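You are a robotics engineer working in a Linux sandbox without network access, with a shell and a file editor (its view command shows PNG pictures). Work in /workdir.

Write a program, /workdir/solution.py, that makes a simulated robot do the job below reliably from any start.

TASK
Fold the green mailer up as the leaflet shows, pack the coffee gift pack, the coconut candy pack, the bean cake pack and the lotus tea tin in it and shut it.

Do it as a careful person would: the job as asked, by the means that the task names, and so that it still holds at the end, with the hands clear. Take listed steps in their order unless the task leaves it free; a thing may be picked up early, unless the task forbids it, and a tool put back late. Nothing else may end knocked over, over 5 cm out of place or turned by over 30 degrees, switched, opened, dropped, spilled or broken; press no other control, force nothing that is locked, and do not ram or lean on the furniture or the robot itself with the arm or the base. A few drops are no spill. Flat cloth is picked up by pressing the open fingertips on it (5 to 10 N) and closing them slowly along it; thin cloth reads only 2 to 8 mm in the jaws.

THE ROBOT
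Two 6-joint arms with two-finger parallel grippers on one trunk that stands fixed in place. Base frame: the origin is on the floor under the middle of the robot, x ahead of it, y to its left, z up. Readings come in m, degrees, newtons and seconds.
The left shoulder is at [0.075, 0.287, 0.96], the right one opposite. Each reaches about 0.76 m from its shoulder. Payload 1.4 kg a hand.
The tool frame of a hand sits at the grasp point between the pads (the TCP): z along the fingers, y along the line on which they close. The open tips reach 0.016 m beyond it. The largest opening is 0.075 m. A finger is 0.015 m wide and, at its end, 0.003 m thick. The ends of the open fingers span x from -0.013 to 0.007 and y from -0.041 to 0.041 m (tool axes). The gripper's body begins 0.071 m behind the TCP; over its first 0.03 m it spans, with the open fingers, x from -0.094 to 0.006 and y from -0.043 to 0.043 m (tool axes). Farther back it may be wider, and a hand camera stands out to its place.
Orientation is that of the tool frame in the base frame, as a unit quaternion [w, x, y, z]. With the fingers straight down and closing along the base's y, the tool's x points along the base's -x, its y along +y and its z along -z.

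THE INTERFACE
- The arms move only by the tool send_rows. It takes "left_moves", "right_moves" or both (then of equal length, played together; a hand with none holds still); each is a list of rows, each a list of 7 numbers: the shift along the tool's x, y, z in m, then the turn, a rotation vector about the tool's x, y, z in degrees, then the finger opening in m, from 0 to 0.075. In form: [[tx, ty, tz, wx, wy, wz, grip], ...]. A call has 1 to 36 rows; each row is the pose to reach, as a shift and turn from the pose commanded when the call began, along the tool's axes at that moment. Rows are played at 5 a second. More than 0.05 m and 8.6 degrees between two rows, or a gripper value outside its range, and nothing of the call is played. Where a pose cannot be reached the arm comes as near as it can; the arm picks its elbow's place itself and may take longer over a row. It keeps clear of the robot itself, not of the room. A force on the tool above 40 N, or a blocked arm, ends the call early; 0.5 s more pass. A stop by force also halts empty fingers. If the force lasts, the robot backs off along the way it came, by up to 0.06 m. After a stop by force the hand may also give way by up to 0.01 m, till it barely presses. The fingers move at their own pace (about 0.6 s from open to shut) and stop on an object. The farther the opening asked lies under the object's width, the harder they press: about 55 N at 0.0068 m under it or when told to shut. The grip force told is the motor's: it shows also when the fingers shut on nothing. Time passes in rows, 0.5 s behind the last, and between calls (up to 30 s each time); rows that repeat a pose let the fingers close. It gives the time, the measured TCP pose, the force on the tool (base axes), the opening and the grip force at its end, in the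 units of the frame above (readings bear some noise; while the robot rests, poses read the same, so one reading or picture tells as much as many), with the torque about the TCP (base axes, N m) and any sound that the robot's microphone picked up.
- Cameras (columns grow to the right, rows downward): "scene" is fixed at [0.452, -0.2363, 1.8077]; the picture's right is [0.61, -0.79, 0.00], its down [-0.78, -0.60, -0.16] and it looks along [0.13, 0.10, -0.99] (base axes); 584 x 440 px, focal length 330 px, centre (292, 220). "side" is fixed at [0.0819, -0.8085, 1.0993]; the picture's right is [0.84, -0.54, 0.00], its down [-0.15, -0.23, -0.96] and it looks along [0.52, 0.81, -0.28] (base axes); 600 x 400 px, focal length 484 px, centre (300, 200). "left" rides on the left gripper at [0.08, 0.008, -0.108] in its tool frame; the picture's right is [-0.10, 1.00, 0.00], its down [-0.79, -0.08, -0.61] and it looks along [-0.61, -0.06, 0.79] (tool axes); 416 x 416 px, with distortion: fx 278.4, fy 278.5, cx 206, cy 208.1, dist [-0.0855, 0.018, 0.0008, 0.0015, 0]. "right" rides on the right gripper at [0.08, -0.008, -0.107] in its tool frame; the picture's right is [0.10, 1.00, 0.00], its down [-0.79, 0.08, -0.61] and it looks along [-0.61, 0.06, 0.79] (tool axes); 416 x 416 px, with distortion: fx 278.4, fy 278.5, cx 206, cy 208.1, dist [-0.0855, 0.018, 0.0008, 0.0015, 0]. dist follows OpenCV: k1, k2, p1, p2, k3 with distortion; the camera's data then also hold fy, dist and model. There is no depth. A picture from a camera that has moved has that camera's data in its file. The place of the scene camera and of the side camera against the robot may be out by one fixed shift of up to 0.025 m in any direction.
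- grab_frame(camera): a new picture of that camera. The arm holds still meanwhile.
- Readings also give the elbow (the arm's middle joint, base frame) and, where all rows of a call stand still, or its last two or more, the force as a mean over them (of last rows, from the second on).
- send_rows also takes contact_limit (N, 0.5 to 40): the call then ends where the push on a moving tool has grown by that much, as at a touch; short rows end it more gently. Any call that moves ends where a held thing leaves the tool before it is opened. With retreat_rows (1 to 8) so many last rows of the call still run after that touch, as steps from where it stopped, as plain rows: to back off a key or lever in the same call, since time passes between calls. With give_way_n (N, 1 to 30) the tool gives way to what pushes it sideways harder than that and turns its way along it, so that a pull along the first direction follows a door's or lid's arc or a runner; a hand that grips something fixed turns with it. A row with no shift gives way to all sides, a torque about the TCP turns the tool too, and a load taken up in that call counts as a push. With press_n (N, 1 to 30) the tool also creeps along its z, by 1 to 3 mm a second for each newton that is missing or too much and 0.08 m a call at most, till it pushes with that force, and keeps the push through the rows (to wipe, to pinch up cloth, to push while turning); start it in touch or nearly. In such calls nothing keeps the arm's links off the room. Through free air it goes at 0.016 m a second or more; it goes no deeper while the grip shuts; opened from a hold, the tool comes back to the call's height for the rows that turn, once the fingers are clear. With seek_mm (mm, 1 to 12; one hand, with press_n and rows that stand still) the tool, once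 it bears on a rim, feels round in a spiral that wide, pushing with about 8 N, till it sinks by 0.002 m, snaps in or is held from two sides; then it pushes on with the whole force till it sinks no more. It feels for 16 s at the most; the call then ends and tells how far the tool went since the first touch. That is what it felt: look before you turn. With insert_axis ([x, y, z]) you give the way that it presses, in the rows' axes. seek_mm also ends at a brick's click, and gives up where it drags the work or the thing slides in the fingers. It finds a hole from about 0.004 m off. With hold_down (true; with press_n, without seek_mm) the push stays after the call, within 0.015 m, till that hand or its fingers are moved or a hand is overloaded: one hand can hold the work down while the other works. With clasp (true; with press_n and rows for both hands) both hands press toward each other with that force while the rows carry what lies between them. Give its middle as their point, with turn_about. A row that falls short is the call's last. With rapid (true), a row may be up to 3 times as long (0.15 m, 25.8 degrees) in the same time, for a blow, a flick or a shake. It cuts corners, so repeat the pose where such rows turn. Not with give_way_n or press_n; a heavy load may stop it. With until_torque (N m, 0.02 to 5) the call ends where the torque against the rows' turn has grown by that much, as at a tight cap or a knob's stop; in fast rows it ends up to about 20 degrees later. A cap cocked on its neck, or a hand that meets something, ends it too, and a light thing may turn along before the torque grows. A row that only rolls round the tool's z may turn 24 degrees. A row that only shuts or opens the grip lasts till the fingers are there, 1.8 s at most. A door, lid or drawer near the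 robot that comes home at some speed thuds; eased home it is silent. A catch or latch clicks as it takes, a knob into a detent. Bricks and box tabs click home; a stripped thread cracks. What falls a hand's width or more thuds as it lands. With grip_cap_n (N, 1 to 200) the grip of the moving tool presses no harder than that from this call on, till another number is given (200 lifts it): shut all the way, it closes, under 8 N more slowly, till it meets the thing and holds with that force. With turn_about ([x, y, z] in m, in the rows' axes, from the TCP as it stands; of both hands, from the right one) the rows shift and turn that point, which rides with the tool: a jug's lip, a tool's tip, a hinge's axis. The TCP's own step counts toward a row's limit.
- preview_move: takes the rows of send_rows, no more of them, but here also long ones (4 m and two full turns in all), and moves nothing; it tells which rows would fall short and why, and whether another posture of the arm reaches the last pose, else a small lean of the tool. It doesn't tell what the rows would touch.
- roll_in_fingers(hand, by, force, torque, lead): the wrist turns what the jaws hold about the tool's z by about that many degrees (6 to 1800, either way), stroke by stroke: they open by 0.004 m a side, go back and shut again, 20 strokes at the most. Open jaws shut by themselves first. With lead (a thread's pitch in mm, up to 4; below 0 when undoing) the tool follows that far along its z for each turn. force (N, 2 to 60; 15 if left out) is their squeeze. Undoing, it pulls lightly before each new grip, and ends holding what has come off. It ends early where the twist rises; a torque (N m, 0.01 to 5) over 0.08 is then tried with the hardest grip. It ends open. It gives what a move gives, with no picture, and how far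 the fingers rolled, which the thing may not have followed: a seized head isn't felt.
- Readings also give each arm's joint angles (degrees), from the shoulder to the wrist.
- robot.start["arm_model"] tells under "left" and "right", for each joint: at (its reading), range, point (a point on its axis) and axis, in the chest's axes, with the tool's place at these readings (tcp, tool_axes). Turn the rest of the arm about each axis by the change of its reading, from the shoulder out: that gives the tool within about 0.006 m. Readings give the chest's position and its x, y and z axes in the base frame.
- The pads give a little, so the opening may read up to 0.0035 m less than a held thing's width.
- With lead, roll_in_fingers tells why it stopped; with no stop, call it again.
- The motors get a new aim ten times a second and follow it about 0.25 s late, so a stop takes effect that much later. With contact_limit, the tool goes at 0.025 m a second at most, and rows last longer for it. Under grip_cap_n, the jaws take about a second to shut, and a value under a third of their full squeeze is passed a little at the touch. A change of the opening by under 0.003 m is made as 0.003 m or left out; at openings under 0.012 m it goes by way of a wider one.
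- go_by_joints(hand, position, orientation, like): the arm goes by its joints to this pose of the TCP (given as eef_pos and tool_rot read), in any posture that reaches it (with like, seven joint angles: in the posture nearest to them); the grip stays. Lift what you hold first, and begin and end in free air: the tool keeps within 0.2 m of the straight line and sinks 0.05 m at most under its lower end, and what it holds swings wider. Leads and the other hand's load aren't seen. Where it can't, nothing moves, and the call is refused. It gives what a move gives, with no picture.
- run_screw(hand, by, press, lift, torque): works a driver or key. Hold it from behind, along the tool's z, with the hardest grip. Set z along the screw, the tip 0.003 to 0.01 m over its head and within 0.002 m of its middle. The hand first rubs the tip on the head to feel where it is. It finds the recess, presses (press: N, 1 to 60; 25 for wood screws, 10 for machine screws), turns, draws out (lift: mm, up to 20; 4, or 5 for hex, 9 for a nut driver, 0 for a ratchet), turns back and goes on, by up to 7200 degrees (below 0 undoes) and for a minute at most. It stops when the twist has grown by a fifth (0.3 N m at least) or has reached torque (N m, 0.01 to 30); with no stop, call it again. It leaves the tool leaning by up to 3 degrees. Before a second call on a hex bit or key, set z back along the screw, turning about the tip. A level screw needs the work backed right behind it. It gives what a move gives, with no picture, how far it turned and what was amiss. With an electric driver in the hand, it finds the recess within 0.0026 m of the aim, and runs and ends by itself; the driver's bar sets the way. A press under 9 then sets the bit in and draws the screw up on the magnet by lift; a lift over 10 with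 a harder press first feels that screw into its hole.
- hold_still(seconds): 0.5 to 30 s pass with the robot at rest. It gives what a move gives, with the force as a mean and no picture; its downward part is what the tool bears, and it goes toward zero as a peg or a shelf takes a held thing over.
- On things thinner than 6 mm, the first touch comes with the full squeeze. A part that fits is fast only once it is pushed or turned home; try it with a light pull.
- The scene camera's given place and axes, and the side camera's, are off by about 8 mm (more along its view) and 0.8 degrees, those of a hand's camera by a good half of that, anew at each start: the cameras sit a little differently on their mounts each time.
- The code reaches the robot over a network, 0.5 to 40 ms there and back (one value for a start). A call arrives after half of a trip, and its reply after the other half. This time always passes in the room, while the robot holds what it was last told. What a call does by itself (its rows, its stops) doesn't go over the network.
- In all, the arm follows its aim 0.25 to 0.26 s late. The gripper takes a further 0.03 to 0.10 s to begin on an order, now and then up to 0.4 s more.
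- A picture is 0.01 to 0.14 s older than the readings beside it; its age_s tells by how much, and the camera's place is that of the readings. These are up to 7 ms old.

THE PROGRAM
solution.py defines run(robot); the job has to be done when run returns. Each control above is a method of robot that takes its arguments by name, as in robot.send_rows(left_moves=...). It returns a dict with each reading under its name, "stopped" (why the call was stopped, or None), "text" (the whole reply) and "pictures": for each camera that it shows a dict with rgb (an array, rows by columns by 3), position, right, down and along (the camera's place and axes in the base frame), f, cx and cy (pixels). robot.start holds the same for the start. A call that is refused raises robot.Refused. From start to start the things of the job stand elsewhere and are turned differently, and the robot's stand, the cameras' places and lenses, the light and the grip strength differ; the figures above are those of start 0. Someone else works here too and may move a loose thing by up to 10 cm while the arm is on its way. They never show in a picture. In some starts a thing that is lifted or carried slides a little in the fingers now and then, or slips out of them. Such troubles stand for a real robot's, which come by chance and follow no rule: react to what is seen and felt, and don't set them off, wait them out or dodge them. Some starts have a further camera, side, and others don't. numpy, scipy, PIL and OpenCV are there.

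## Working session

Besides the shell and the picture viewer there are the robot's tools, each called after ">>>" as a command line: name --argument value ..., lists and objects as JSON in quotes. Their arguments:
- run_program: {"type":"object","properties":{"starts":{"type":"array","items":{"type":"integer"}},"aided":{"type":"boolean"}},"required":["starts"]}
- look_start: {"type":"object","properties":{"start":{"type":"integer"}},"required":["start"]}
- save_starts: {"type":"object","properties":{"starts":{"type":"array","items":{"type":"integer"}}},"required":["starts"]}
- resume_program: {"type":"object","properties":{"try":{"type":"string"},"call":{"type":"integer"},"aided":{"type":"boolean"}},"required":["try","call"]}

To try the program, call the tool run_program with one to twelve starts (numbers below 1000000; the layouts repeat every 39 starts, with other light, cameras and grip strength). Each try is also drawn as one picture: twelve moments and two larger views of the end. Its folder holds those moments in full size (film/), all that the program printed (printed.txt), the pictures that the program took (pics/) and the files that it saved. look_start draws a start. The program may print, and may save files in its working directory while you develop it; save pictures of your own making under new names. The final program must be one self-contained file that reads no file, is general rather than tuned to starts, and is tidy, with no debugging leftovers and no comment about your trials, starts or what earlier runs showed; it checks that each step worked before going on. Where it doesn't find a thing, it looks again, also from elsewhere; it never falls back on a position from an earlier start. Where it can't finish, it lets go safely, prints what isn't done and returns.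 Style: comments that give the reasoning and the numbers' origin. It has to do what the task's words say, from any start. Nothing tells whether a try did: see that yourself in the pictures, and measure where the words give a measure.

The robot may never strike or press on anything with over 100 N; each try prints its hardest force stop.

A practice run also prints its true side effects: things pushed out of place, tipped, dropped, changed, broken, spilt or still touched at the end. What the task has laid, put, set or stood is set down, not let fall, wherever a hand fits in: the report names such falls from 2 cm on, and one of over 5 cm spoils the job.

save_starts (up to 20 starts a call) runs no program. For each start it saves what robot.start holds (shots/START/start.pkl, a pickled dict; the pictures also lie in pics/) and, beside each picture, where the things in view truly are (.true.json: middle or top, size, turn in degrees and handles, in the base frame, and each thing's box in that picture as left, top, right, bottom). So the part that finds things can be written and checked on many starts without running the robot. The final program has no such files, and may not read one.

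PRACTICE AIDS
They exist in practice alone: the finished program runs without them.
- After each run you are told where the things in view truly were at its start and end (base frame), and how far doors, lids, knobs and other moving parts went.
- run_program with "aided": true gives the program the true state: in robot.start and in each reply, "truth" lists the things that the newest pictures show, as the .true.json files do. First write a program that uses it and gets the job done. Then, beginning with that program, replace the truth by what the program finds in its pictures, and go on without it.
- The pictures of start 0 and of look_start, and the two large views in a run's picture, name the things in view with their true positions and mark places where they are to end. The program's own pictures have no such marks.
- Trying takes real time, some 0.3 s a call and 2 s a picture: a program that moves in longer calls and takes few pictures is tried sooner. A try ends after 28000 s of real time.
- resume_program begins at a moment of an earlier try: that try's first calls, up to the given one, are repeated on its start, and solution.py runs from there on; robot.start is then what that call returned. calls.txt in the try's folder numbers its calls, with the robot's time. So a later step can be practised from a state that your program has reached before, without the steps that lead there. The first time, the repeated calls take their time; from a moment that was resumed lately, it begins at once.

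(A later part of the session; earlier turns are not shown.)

```bash
cd /workdir && cat src/h_lid.py && cat dev/x12.py
```

```text
# ---------------------------------------------------------------- shutting

HINGE = np.array([WALL_X, 0, LID_X - WALL_X + CARD / 2])
LID, TUCK = TUCK_X - LID_X, 51.3
# Here both hands reach the lid from their sides.
SHUTTING_PLACE = on_table(385, 0, 0)


def bring_to_middle(body):
    """The hand on the side it has to go to draws the box along by its front wall."""
    for _ in range(3):
        off = inverse(SHUTTING_PLACE) @ body.mailer.place
        if np.abs(off[:2, 3]).max() < 14 and abs(yaw_of(off)) < 5:
            return
        half = Half(body, 'left' if off[1, 3] > 0 else 'right')
        hold_wall(half, 0)
        body.mailer.place = SHUTTING_PLACE
        half.move(hold=[wall_grip(half)], step=12, swing=3, rest=1)
        release_wall(half)
        park(body, half.holder.side)
        observe(body, lid=4)
        check('middle')
    raise Failed('the box does not slide to where it can be shut')


def sideways(angle, rise=22):
    """Jaws round a panel that leans this far toward the robot, with the hand beside the box."""
    return rot_y(-90 - angle) @ rot_z(-rise) @ lean(-90, 90, 0)


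def on_tuck(lid, tuck, radius, y, off=0.0):
    """A point of the tuck, `off` its middle plane toward the outside."""
    return HINGE + (0, y, 0) + rot_y(-lid) @ (LID * UP + rot_y(-tuck) @ (off, 0, radius))


def against(half, aims, **how):
    """The holding hand answers the working hand's sideways push, so the box stays where it is."""
    grip = half.holder.aim
    return half.move(aims, [grip.but(force=(*-aim.force[:2], grip.force[2])) for aim in aims], **how)


# A crease yields at about 1.1 N mm for each mm of its length: 190 for the tuck, 110 for a wing.

def crease_tuck(half):
    """Bends the tuck no farther than it needs to get in: its springing back is what holds the lid shut.
    The hand turns later than the tuck, or the fingers would ride up on its rim."""
    def behind(angle, torque=0.0, out=0):
        return half.aim(on_tuck(0, angle, 40, 48 + out, 5), sideways(np.interp(angle, (20, 100), (-10, 45))), 0,
                        rot_y(-angle) @ (-torque / 36, 0, 0))

    half.travel(behind(-30, out=70))
    half.move([behind(-30)])
    for first, last in ((-20, 20), (30, 60), (70, 100)):
        against(half, [behind(a, np.interp(a, (0, 20, 100), (0, 160, 190))) for a in range(first, last + 1, 10)], step=8, swing=8, rest=1)
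        check('tuck %d' % last)
    against(half, [behind(80, 110), behind(60, 30), behind(40), behind(20)], step=15, swing=15)
    half.move([behind(20, out=70)])
    half.body.mailer.folds['tuck'] = 50
    check('tuck')


def fold_wing(half):
    """Sweeps a wing forward and squeezes it onto the lid; it springs back to 90 degrees."""
    def sweep(angle, torque=0.0, out=0, wider=0):
        """The finger nearer the robot follows the wing; the other one stays behind the lid."""
        along, normal = np.array([-sin(angle), cos(angle), 0]), np.array([-cos(angle), -sin(angle), 0])
        p = (WALL_X, WING_Y + out, 116) + 37 * along - (np.interp(angle, (0, 60), (4.5, 2)) + wider) * normal
        gap = max(0, WALL_X + np.interp(angle, (40, 70, 130, 170), (-24, 10, 6, 1)) - p[0])
        return half.aim(p, sideways(0), gap, torque / 37 * normal, -1)

    half.travel(sweep(-40, out=40))
    half.move([sweep(-40)], step=15)
    check('at wing')
    for first, last in ((-30, 40), (50, 90), (100, 130), (140, 170)):
        against(half, [sweep(a, np.interp(a, (0, 20, 130, 160), (0, 90, 110, 0))) for a in range(first, last + 1, 10)], step=8, rest=1)
        check('wing %d gap %.1f' % (last, half.worker.gap))
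    half.move([sweep(a, wider=3) for a in (150, 130, 110, 90)] + [sweep(90, out=50)], step=15)
    half.body.mailer.folds[half.side + ' wing'] = 90
    check('wing')


def seize(half, grip, out, down):
    """Takes a panel from the side and presses the box on the table by it."""
    away = half.body.mailer.place[:3, :3] @ (0, out * half.s, 0)
    half.travel(grip.but(away, gap=50))
    half.move([grip.but(gap=50)])
    half.move([grip], rest=2)
    half.move([grip.but(force=-down * UP)])
    return [grip, grip, grip.but(gap=24), grip.but(gap=24), grip.but(away, gap=24)]


def crease_lid(body):
    left, right = (Half(body, side) for side in SIGN)
    letting_go = seize(left, pinch(left, 90, rise=22), 95, 9)
    crease_tuck(right)
    fold_wing(right)
    left.move(letting_go)
    letting_go = seize(right, right.aim(on_tuck(0, 50, 22, 68), sideways(50)), 60, 5)
    check('tuck held')
    fold_wing(left)
    right.move(letting_go)


def shut_lid(half):
    """One finger bends the tuck under, the other one then meets the lid, and the corner so held is
    carried down until the tuck is behind the front wall."""
    def corner(lid, tuck, gap=None, force=(0, 0, 0), radius=33, off=0):
        front = on_tuck(lid, tuck, radius, 15, CARD / 2 + off)
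        rear = on_tuck(lid, 0, -radius, 15, CARD / 2)
        forward = max(-20, lid + tuck / 2 - 90)
        return half.aim(front, facing(forward, 15), np.linalg.norm(front - rear) if gap is None else gap, force, -1)

    def bending(lid, tuck, torque):
        return corner(lid, tuck, 62, rot_y(-lid) @ (0, 0, -torque / 33))

    tuck = half.body.mailer.folds['tuck']
    half.travel(corner(0, tuck, 62).but((0, 0, 35)))
    half.move([corner(0, tuck, 62).but((0, 0, 5)), corner(0, tuck, 62)], step=10)
    for lid, tuck, torque in ((8, 60, 70), (15, 78, 150), (20, 95, 190), (22, 110, 200)):
        half.move([bending(lid, tuck, torque)], step=5, rest=1)
        check('bend %d %d' % (lid, tuck))
    half.move([corner(22, 110, None, (0, 0, -5))], rest=2)
    check('caught %.1f' % half.worker.gap)
    for lid in (35, 50, 60, 68, 75):
        half.move([corner(lid, 110, None, (0, 0, -4))], step=7, swing=4, rest=1)
        check('carry %d' % lid)
def experiment(spy):
    b=begin(spy,'/workdir/runs/068_start17/state_creased.pkl')
    G.update(cams='scene',cp=('carry 75',),guard=25)
    h=Half(b,'right');shut_lid(h)
    a=h.worker.aim
    h.move([a.but(force=(0,0,0))]);h.move([a.but(force=(0,0,0),gap=a.gap+10).but((-10,0,0))],rest=1);check('eased')
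    h.move([h.worker.aim.but((-20,0,50))],rest=2);check('left')
    p=h.aim((-40,0,62),facing(10,15),0)
    h.travel(p.but((0,0,90)));h.move([p.but((0,0,30))],step=8);check('near')
    h.move([p.but((0,0,8),force=(0,0,-3))],step=4,rest=1);check('p3')
    h.move([p.but(force=(0,0,-6))],step=4,rest=1);check('p6')
    h.move([p.but(force=(0,0,-12))],step=4,rest=1);check('p12')
    h.move([p,p.but((0,0,60))],step=8,rest=5);check('up');park(b);check('parked','scene side')
```

```bash
cd /workdir && cat src/b_box.py src/c_body.py
```

```text
# ---------------------------------------------------------------- the mailer
# Mailer frame: origin on the table under the middle of the floor, x toward the lid, y to the
# left. The outline and creases were measured on rectified pictures of the flat blank. A crease's
# angle is 0 when flat and 90 in the finished box. The floor's "crease" is its tilt off the table.

CARD = 2.6
WALL_X, EAR_Y, SIDE_Y, LID_X, TUCK_X, WING_Y = 56.5, 100.0, 103.3, 114.1, 224.0, 92.4
TOP_Y, INNER_Y, RIM_Y = 161.3, 168.1, 222.6


def both_halves(half):
    return half + [(x, -y) for x, y in half[::-1] if y]


def make_panels():
    """name: (parent, point on the crease, its axis, outline on the flat blank), parents first."""
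    panels = {
        'floor': (None, (WALL_X, 0), (0, 1), both_halves([(-WALL_X, SIDE_Y), (WALL_X, SIDE_Y)])),
        'front': ('floor', (-WALL_X, 0), (0, 1), both_halves([(-LID_X, EAR_Y), (-WALL_X, EAR_Y)])),
        'back': ('floor', (WALL_X, 0), (0, -1), both_halves([(WALL_X, EAR_Y), (LID_X, EAR_Y)])),
        'lid': ('back', (LID_X, 0), (0, -1), both_halves([(LID_X, WING_Y), (TUCK_X, WING_Y)])),
        'tuck': ('lid', (TUCK_X, 0), (0, -1), both_halves(
            [(TUCK_X, 86.7), (255, 86.7), (265.3, 84), (272.6, 76.7), (275.3, 66.5)]))}
    ear = [(59.5, EAR_Y), (59.5, 148), (62, 150.8), (96.5, 150.8), (109.7, 126), (112, EAR_Y)]
    wing = [(116.5, WING_Y), (117.6, 101.3), (126.6, 114.4), (139.8, 126.3), (160, 140), (200, 140),
            (216.5, WING_Y)]
    for side, s in SIGN.items():
        for name, parent, crease, outline in (
                ('front ear', 'front', EAR_Y, [(-x, y) for x, y in ear]),
                ('back ear', 'back', EAR_Y, ear),
                ('wing', 'lid', WING_Y, wing),
                ('outer', 'floor', SIDE_Y, [(-57.3, SIDE_Y), (-57.3, TOP_Y), (57.3, TOP_Y), (57.3, SIDE_Y)]),
                ('top', side + ' outer', TOP_Y, [(-53.3, TOP_Y), (-53.3, INNER_Y), (53.3, INNER_Y), (53.3, TOP_Y)]),
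                ('inner', side + ' top', INNER_Y, [(-53, INNER_Y), (-49.8, RIM_Y), (49.8, RIM_Y), (53, INNER_Y)])):
            panels[f'{side} {name}'] = (parent, (0, s * crease), (s, 0), [(x, s * y) for x, y in outline])
    return panels


PANELS = make_panels()
PANEL_LOW = np.array([np.min(p[3], 0) for p in PANELS.values()])
PANEL_HIGH = np.array([np.max(p[3], 0) for p in PANELS.values()])


class Mailer:
    """Where the mailer lies and how far each crease is folded, as far as is known."""

    def __init__(self, place, folds=None):
        self.place = place
        self.folds = dict.fromkeys(PANELS, 0.0)
        self.folds.update(folds or {})

    def frames(self):
        """For each panel, the pose that takes a point of the flat blank to where it now is."""
        frames = {}
        for name, fold in self.folds.items():
            parent, point, axis, _ = PANELS[name]
            R = turn(np.array([*axis, 0.0]) * math.radians(fold))
            pivot = np.array([*point, CARD / 2])
            frames[name] = frames.get(parent, self.place) @ pose(pivot - R @ pivot, R)
        return frames


def panel_gaps(frames, points):
    """Distances from points to the rectangles round the panels (frames stacked in PANELS' order)."""
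    local = np.einsum('kpi,kij->kpj', points[None] - frames[:, None, :3, 3], frames[:, :3, :3])
    flat = local[..., :2] - np.clip(local[..., :2], PANEL_LOW[:, None], PANEL_HIGH[:, None])
    return np.sqrt((flat ** 2).sum(-1) + (local[..., 2] - CARD / 2) ** 2) - CARD / 2


# ---------------------------------------------------------------- moving

# Stiffness of the joints in N m / rad, found by pressing on the table. A push is made by
# commanding each joint beyond its place by torque / stiffness.
STIFFNESS = np.array([80.0, 80.0, 80.0, 10.0, 10.0, 10.0])
# An arm counts as blocked when it trails its command by some 100 mm, which limits a push.
MOST_GIVE = 80.0
# Each joint rests this far short of its command (friction; for the first also play in the gear).
LAG = np.radians([0.25, 0.38, 0.27, 0.24, 0.25, 0.22])
PLAY = np.radians([0.13, 0, 0, 0, 0, 0])
# How far the links give under load unseen by the motors, per N m; fitted to hand-camera pictures.
FLEX = np.radians([0.0, 0.05, 0.08, 0.4, 1.0, 0.0])
# The same fit puts the shoulders this far off their nominal place (mm, then radians).
USUAL_SEAT = np.array([3.0, 1.0, -3.0, 0.0, -0.0213, 0.0])
TIP = np.array([0.0, 0.0, 16.0])
OPEN = 75.0
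# Balls (x, y, z, radius in the tool frame) that cover the hand; a finger's y counts from its pad.
FINGER_BALLS = np.array([[0, 1, 11, 6], [-3, 2, 0, 8], [-3, 3, -13, 9], [-19, 3, -14, 10], [-7, 7, -32, 13],
                         [-35, 7, -34, 14], [-58, 10, -52, 16], [-10, 10, -52, 16]], float)
HAND_BALLS = np.array([[x, y, -80, 27] for x in (-16, -44, -72) for y in (-22, 22)]
                      + [[-44, 0, -120, 35], [-44, 0, -166, 35], [88, 0, -122, 20], [50, 0, -125, 14],
                         [15, 0, -125, 14]], float)
# The robot's own deck, seen in the scene camera: it reaches out to here and is this high.
DECK_X, DECK_Z = 170.0, 900.0


def ball_gap(a, b):
    return (np.linalg.norm(a[:, None, :3] - b[None, :, :3], axis=2) - a[:, None, 3] - b[None, :, 3]).min()


class Aim:
    """A wish for one hand: its point `tip` at p, turned to R, pushing with `force`."""

    def __init__(self, p, R, gap, force=(0, 0, 0), tip=TIP):
        self.p, self.R, self.gap = np.array(p, float), R, float(gap)
        self.force, self.tip = np.array(force, float), np.array(tip, float)

    def tool(self):
        return pose(self.p - self.R @ self.tip, self.R)

    def but(self, shift=(0, 0, 0), **changes):
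        new = Aim(self.p + shift, self.R, self.gap, self.force, self.tip)
        for name, value in changes.items():
            setattr(new, name, value if name == 'gap' else np.array(value, float))
        return new

    def toward(self, other, t):
        start = apply(self.tool(), other.tip)
        return Aim(start + t * (other.p - start), self.R @ turn(t * turn_vector(self.R.T @ other.R)),
                   self.gap + t * (other.gap - self.gap), self.force + t * (other.force - self.force), other.tip)


def seat_pose(seat):
    return pose(SHOULDER_Z * UP) @ nudge(seat) @ pose(-SHOULDER_Z * UP)


class Arm:
    """One arm's readings, its last command, and what is known of its errors."""

    def __init__(self, side, reply):
        self.side = side
        self.seat = seat_pose(USUAL_SEAT)
        self.offsets = np.zeros(6)      # true joint angles less the read ones
        self.mount = np.eye(4)          # how the hand's camera sits off its given place
        self.heading = np.zeros(6)      # the way each joint last turned, -1 to 1
        self.note(reply)
        self.gap_command = min(OPEN, self.gap)
        self.aim = Aim((0, 0, 0), np.eye(3), 0)
        self.lose_track()

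    def note(self, reply):
        self.read = pose(np.array(reply[self.side + '_eef_pos']) * 1000,
                         from_quaternion(reply[self.side + '_tool_rot']))
        self.q_read = solve(self.side, self.read)[0]
        self.gap = reply[self.side + '_finger_gap'] * 1000

    def lose_track(self):
        """After a call was cut short, the robot's command is only known to be near the reading."""
        self.command, self.q_motor, self.exact = self.read, self.q_read, False
        self.aim = self.here(self.aim.tip)

    def loaded_joints(self):
        """The read joint angles with the links' give added, but not yet the offsets."""
        weight = torques(self.side, self.q_read, TIP, np.zeros(3))[0]
        return self.q_read + FLEX * (weight - STIFFNESS * (self.q_motor - self.q_read)) - PLAY * self.heading

    def joints(self):
        return self.loaded_joints() + self.offsets

    def tool(self):
        return self.seat @ forward(self.side, self.joints())

    def here(self, tip=TIP):
        T = self.tool()
        return Aim(apply(T, tip), T[:3, :3], self.gap_command, tip=tip)

    def solve(self, aim):
        """True joint angles for an aim, the motors' angles that bring it about, and the room left."""
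        q, room = solve(self.side, inverse(self.seat) @ aim.tool())
        weight, push = torques(self.side, q, aim.tip, aim.force)
        give = np.linalg.norm((forward(self.side, q + push / STIFFNESS) - forward(self.side, q))[:3, 3])
        push = push * MOST_GIVE / max(give, MOST_GIVE)
        motor = q - self.offsets - FLEX * (weight - push) + push / STIFFNESS
        return q, motor, min(room + 3, solve(self.side, forward(self.side, motor))[1])

    def balls(self, q=None, gap=None):
        """Balls that cover the arm from the elbow on."""
        T, axes, joints = chain(self.side, self.joints() if q is None else q)
        finger = FINGER_BALLS + (0, (self.gap if gap is None else gap) / 2, 0, 0)
        hand = np.vstack([finger, finger * (1, -1, 1, 1), HAND_BALLS])
        hand[:, :3] = apply(T, hand[:, :3])
        forearm = [[*(joints[3] + t * (joints[2] - joints[3])), 38] for t in (0, 0.25, 0.5, 0.75, 1)]
        balls = np.vstack([hand, forearm, [*(joints[4] - 55 * axes[4]), 35]])
        balls[:, :3] = apply(self.seat, balls[:, :3])
        return balls

    def track(self, motors, gaps):
        """Rows through these motor angles: split to a row's limits, and ahead by the joints' lag."""
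        rows = []
        for motor, gap in zip(motors, gaps):
            start = self.q_motor
            step = inverse(forward(self.side, start)) @ forward(self.side, motor)
            parts = math.ceil(max(np.linalg.norm(step[:3, 3]) / 38, np.linalg.norm(turn_vector(step[:3, :3])) / 0.11,
                                  1e-6))
            self.heading = np.clip(self.heading + (motor - start) / 0.003, -1, 1)
            rows += [(forward(self.side, start + (motor - start) * (i + 1) / parts + LAG * self.heading), gap)
                     for i in range(parts)]
            self.q_motor = motor
        return rows


class Body:
    """Both arms: turns aims into rows and keeps track of what was commanded."""

    def __init__(self, robot):
        self.robot = robot
        self.arms = {side: Arm(side, robot.start) for side in SIGN}
        self.mailer = None
        self.reply = robot.start
        self.clicks = 0
        self.carrying = False
        self.scene_mount = np.eye(4)
        self.casts = dict.fromkeys(('scene', 'left', 'right'), (0.0, 0.0, 0.0))

    def look(self, camera):
        data = self.robot.grab_frame(camera=camera)['pictures'][camera]
        if camera == 'scene':
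            return Picture(data, given_camera(data) @ self.scene_mount, self.casts[camera], (0.5, 0.02))
        arm = self.arms[camera]
        place = arm.tool() @ inverse(arm.read) @ given_camera(data) @ arm.mount
        return Picture(data, place, self.casts[camera], (1.0, 0.25))

    def other(self, side):
        return self.arms['left' if side == 'right' else 'right']

    def note(self, reply):
        self.reply = reply
        self.clicks += str(reply.get('heard')).count('click')
        for arm in self.arms.values():
            arm.note(reply)

    def play(self, tracks, **options):
        """Plays lists of (pose, gap) commands, one list a hand. False if they were cut short."""
        count = max(map(len, tracks.values()))
        tracks = {side: track + track[-1:] * (count - len(track)) for side, track in tracks.items()}
        restarts = 0
        while any(tracks.values()):
            moves = {}
            for side, track in tracks.items():
                arm = self.arms[side]
                back = inverse(arm.command)
                moves[side + '_moves'] = [
                    [*map(float, (back @ T)[:3, 3] / 1000), *map(float, np.degrees(turn_vector((back @ T)[:3, :3]))),
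                     min(max(gap, 0.0), OPEN) / 1000] for T, gap in track[:36]]
                arm.command, arm.gap_command = track[:36][-1]
            self.note(self.robot.send_rows(**moves, **options))
            stop = self.reply['stopped'] or ''
            if 'left the tool' in stop and not self.carrying and restarts < 3:
                # Card that springs from between the fingers counts as a lost load: go on from that row.
                restarts, row = restarts + 1, int(re.search(r'row (\d+)', stop)[1]) - 1
                for side, track in tracks.items():
                    arm, (goal, gap) = self.arms[side], track[min(row, len(track) - 1)]
                    arm.command, arm.exact = arm.read, False
                    tracks[side] = [(part_way(arm.read, goal, t), gap) for t in (0.33, 0.67, 1)] + track[row + 1:]
            elif stop or any('out of reach' in key for key in self.reply):
                for side in tracks:
                    self.arms[side].lose_track()
                return False
            else:
                tracks = {side: track[36:] for side, track in tracks.items()}
        return True

    def move(self, step=20.0, swing=7.0, rest=0, options=None, **ways):
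        """Moves the hands in straight lines through their aims, by `step` mm or `swing` degrees a row."""
        plans = {}
        for side, way in ways.items():
            arm, aims = self.arms[side], []
            for goal in way:
                start = aims[-1] if aims else arm.aim
                count = math.ceil(max(np.linalg.norm(goal.p - apply(start.tool(), goal.tip)) / step,
                                      math.degrees(np.linalg.norm(turn_vector(start.R.T @ goal.R))) / swing,
                                      np.linalg.norm(goal.force - start.force) / 8, 1e-6) - 1e-7)
                aims += [start.toward(goal, (i + 1) / count) for i in range(count)]
            _, motors, rooms = zip(*map(arm.solve, aims))
            if min(rooms) < 0:
                raise Failed(f'the {side} hand cannot reach where it is needed')
            plans[side] = motors, aims
        return self.follow(plans, rest, options or {})

    def follow(self, plans, rest, options):
        tracks = {}
        for side, (motors, aims) in plans.items():
            rows = self.arms[side].track(motors, [aim.gap for aim in aims])
            tracks[side] = rows + rows[-1:] * rest
            self.arms[side].aim = aims[-1]
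        return self.play(tracks, **options)

    def clearance(self, side, q, gap, frames, others):
        """How far an arm at these true joint angles stays from everything it should not touch."""
        mine = self.arms[side].balls(q, gap)
        centres, radii = mine[:, :3], mine[:, 3]
        deck = np.hypot(np.maximum(centres[:, 0] - DECK_X, 0), np.maximum(centres[:, 2] - DECK_Z, 0))
        gaps = [(centres[:, 2] - radii).min() - TABLE - 10, (deck - radii).min(), ball_gap(mine, others) - 15]
        if frames is not None:
            gaps.append((panel_gaps(frames, centres) - radii).min())
        return min(gaps)

    def route(self, side, goal, gap):
        """True joint angles that lead to the goal through free air, by way of random higher
        postures if the direct way is barred. Near both ends only their own clearance is asked."""
        start = self.arms[side].joints()
        frames = self.mailer and np.array(list(self.mailer.frames().values()))
        others = self.other(side).balls()
        ends = [(q, self.clearance(side, q, gap, frames, others)) for q in (start, goal)]

        def free(a, b):
            for t in np.linspace(0, 1, 2 + int(np.abs(b - a).max() / 0.04))[1:]:
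                q = a + t * (b - a)
                wanted = min([25.0] + [room - 2 + 25 * np.abs(q - end).max() for end, room in ends])
                if self.clearance(side, q, gap, frames, others) < wanted:
                    return False
            return True

        if free(start, goal):
            return []
        random = np.random.default_rng(0)
        for attempt in range(400):
            spread = 0.1 + attempt / 400
            stops = []
            for t in ((0.5,), (0.1, 0.9))[attempt % 2]:
                lift = random.uniform(0, spread)
                q = start + (t + random.normal(0, 0.15)) * (goal - start) + random.normal(0, spread / 3, 6)
                stops.append(np.clip(q + lift * np.array([0, -1, 0, 1, 0, 0]), LIMITS[:, 0] + 0.1, LIMITS[:, 1] - 0.1))
            if all(free(a, b) for a, b in zip([start] + stops, stops + [goal])):
                return stops
        raise Failed(f'the {side} hand finds no free way')

    def travel(self, rest=0, **goals):
        """Takes hands through free air to their aims, by the joints."""
        plans = {}
        for side, aim in goals.items():
            arm = self.arms[side]
            q, motor, room = arm.solve(aim)
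            if room < 0:
                raise Failed(f'the {side} hand cannot reach where it is needed')
            stops = [arm.q_motor] + [stop + motor - q for stop in self.route(side, q, aim.gap)] + [motor]
            motors = [a + t * (b - a) for a, b in zip(stops, stops[1:])
                      for t in np.linspace(0, 1, 2 + int(np.abs(b - a).max() / 0.35))[1:]]
            plans[side] = motors, [aim] * len(motors)
        if not self.follow(plans, rest, {}):
            return False
        for side in goals:
            arm = self.arms[side]
            if not arm.exact:   # rows are relative; only this call takes a pose as it is
                self.note(self.robot.go_by_joints(hand=side, position=list(map(float, arm.command[:3, 3] / 1000)),
                                                  orientation=to_quaternion(arm.command[:3, :3])))
                arm.exact = True
        return True
```

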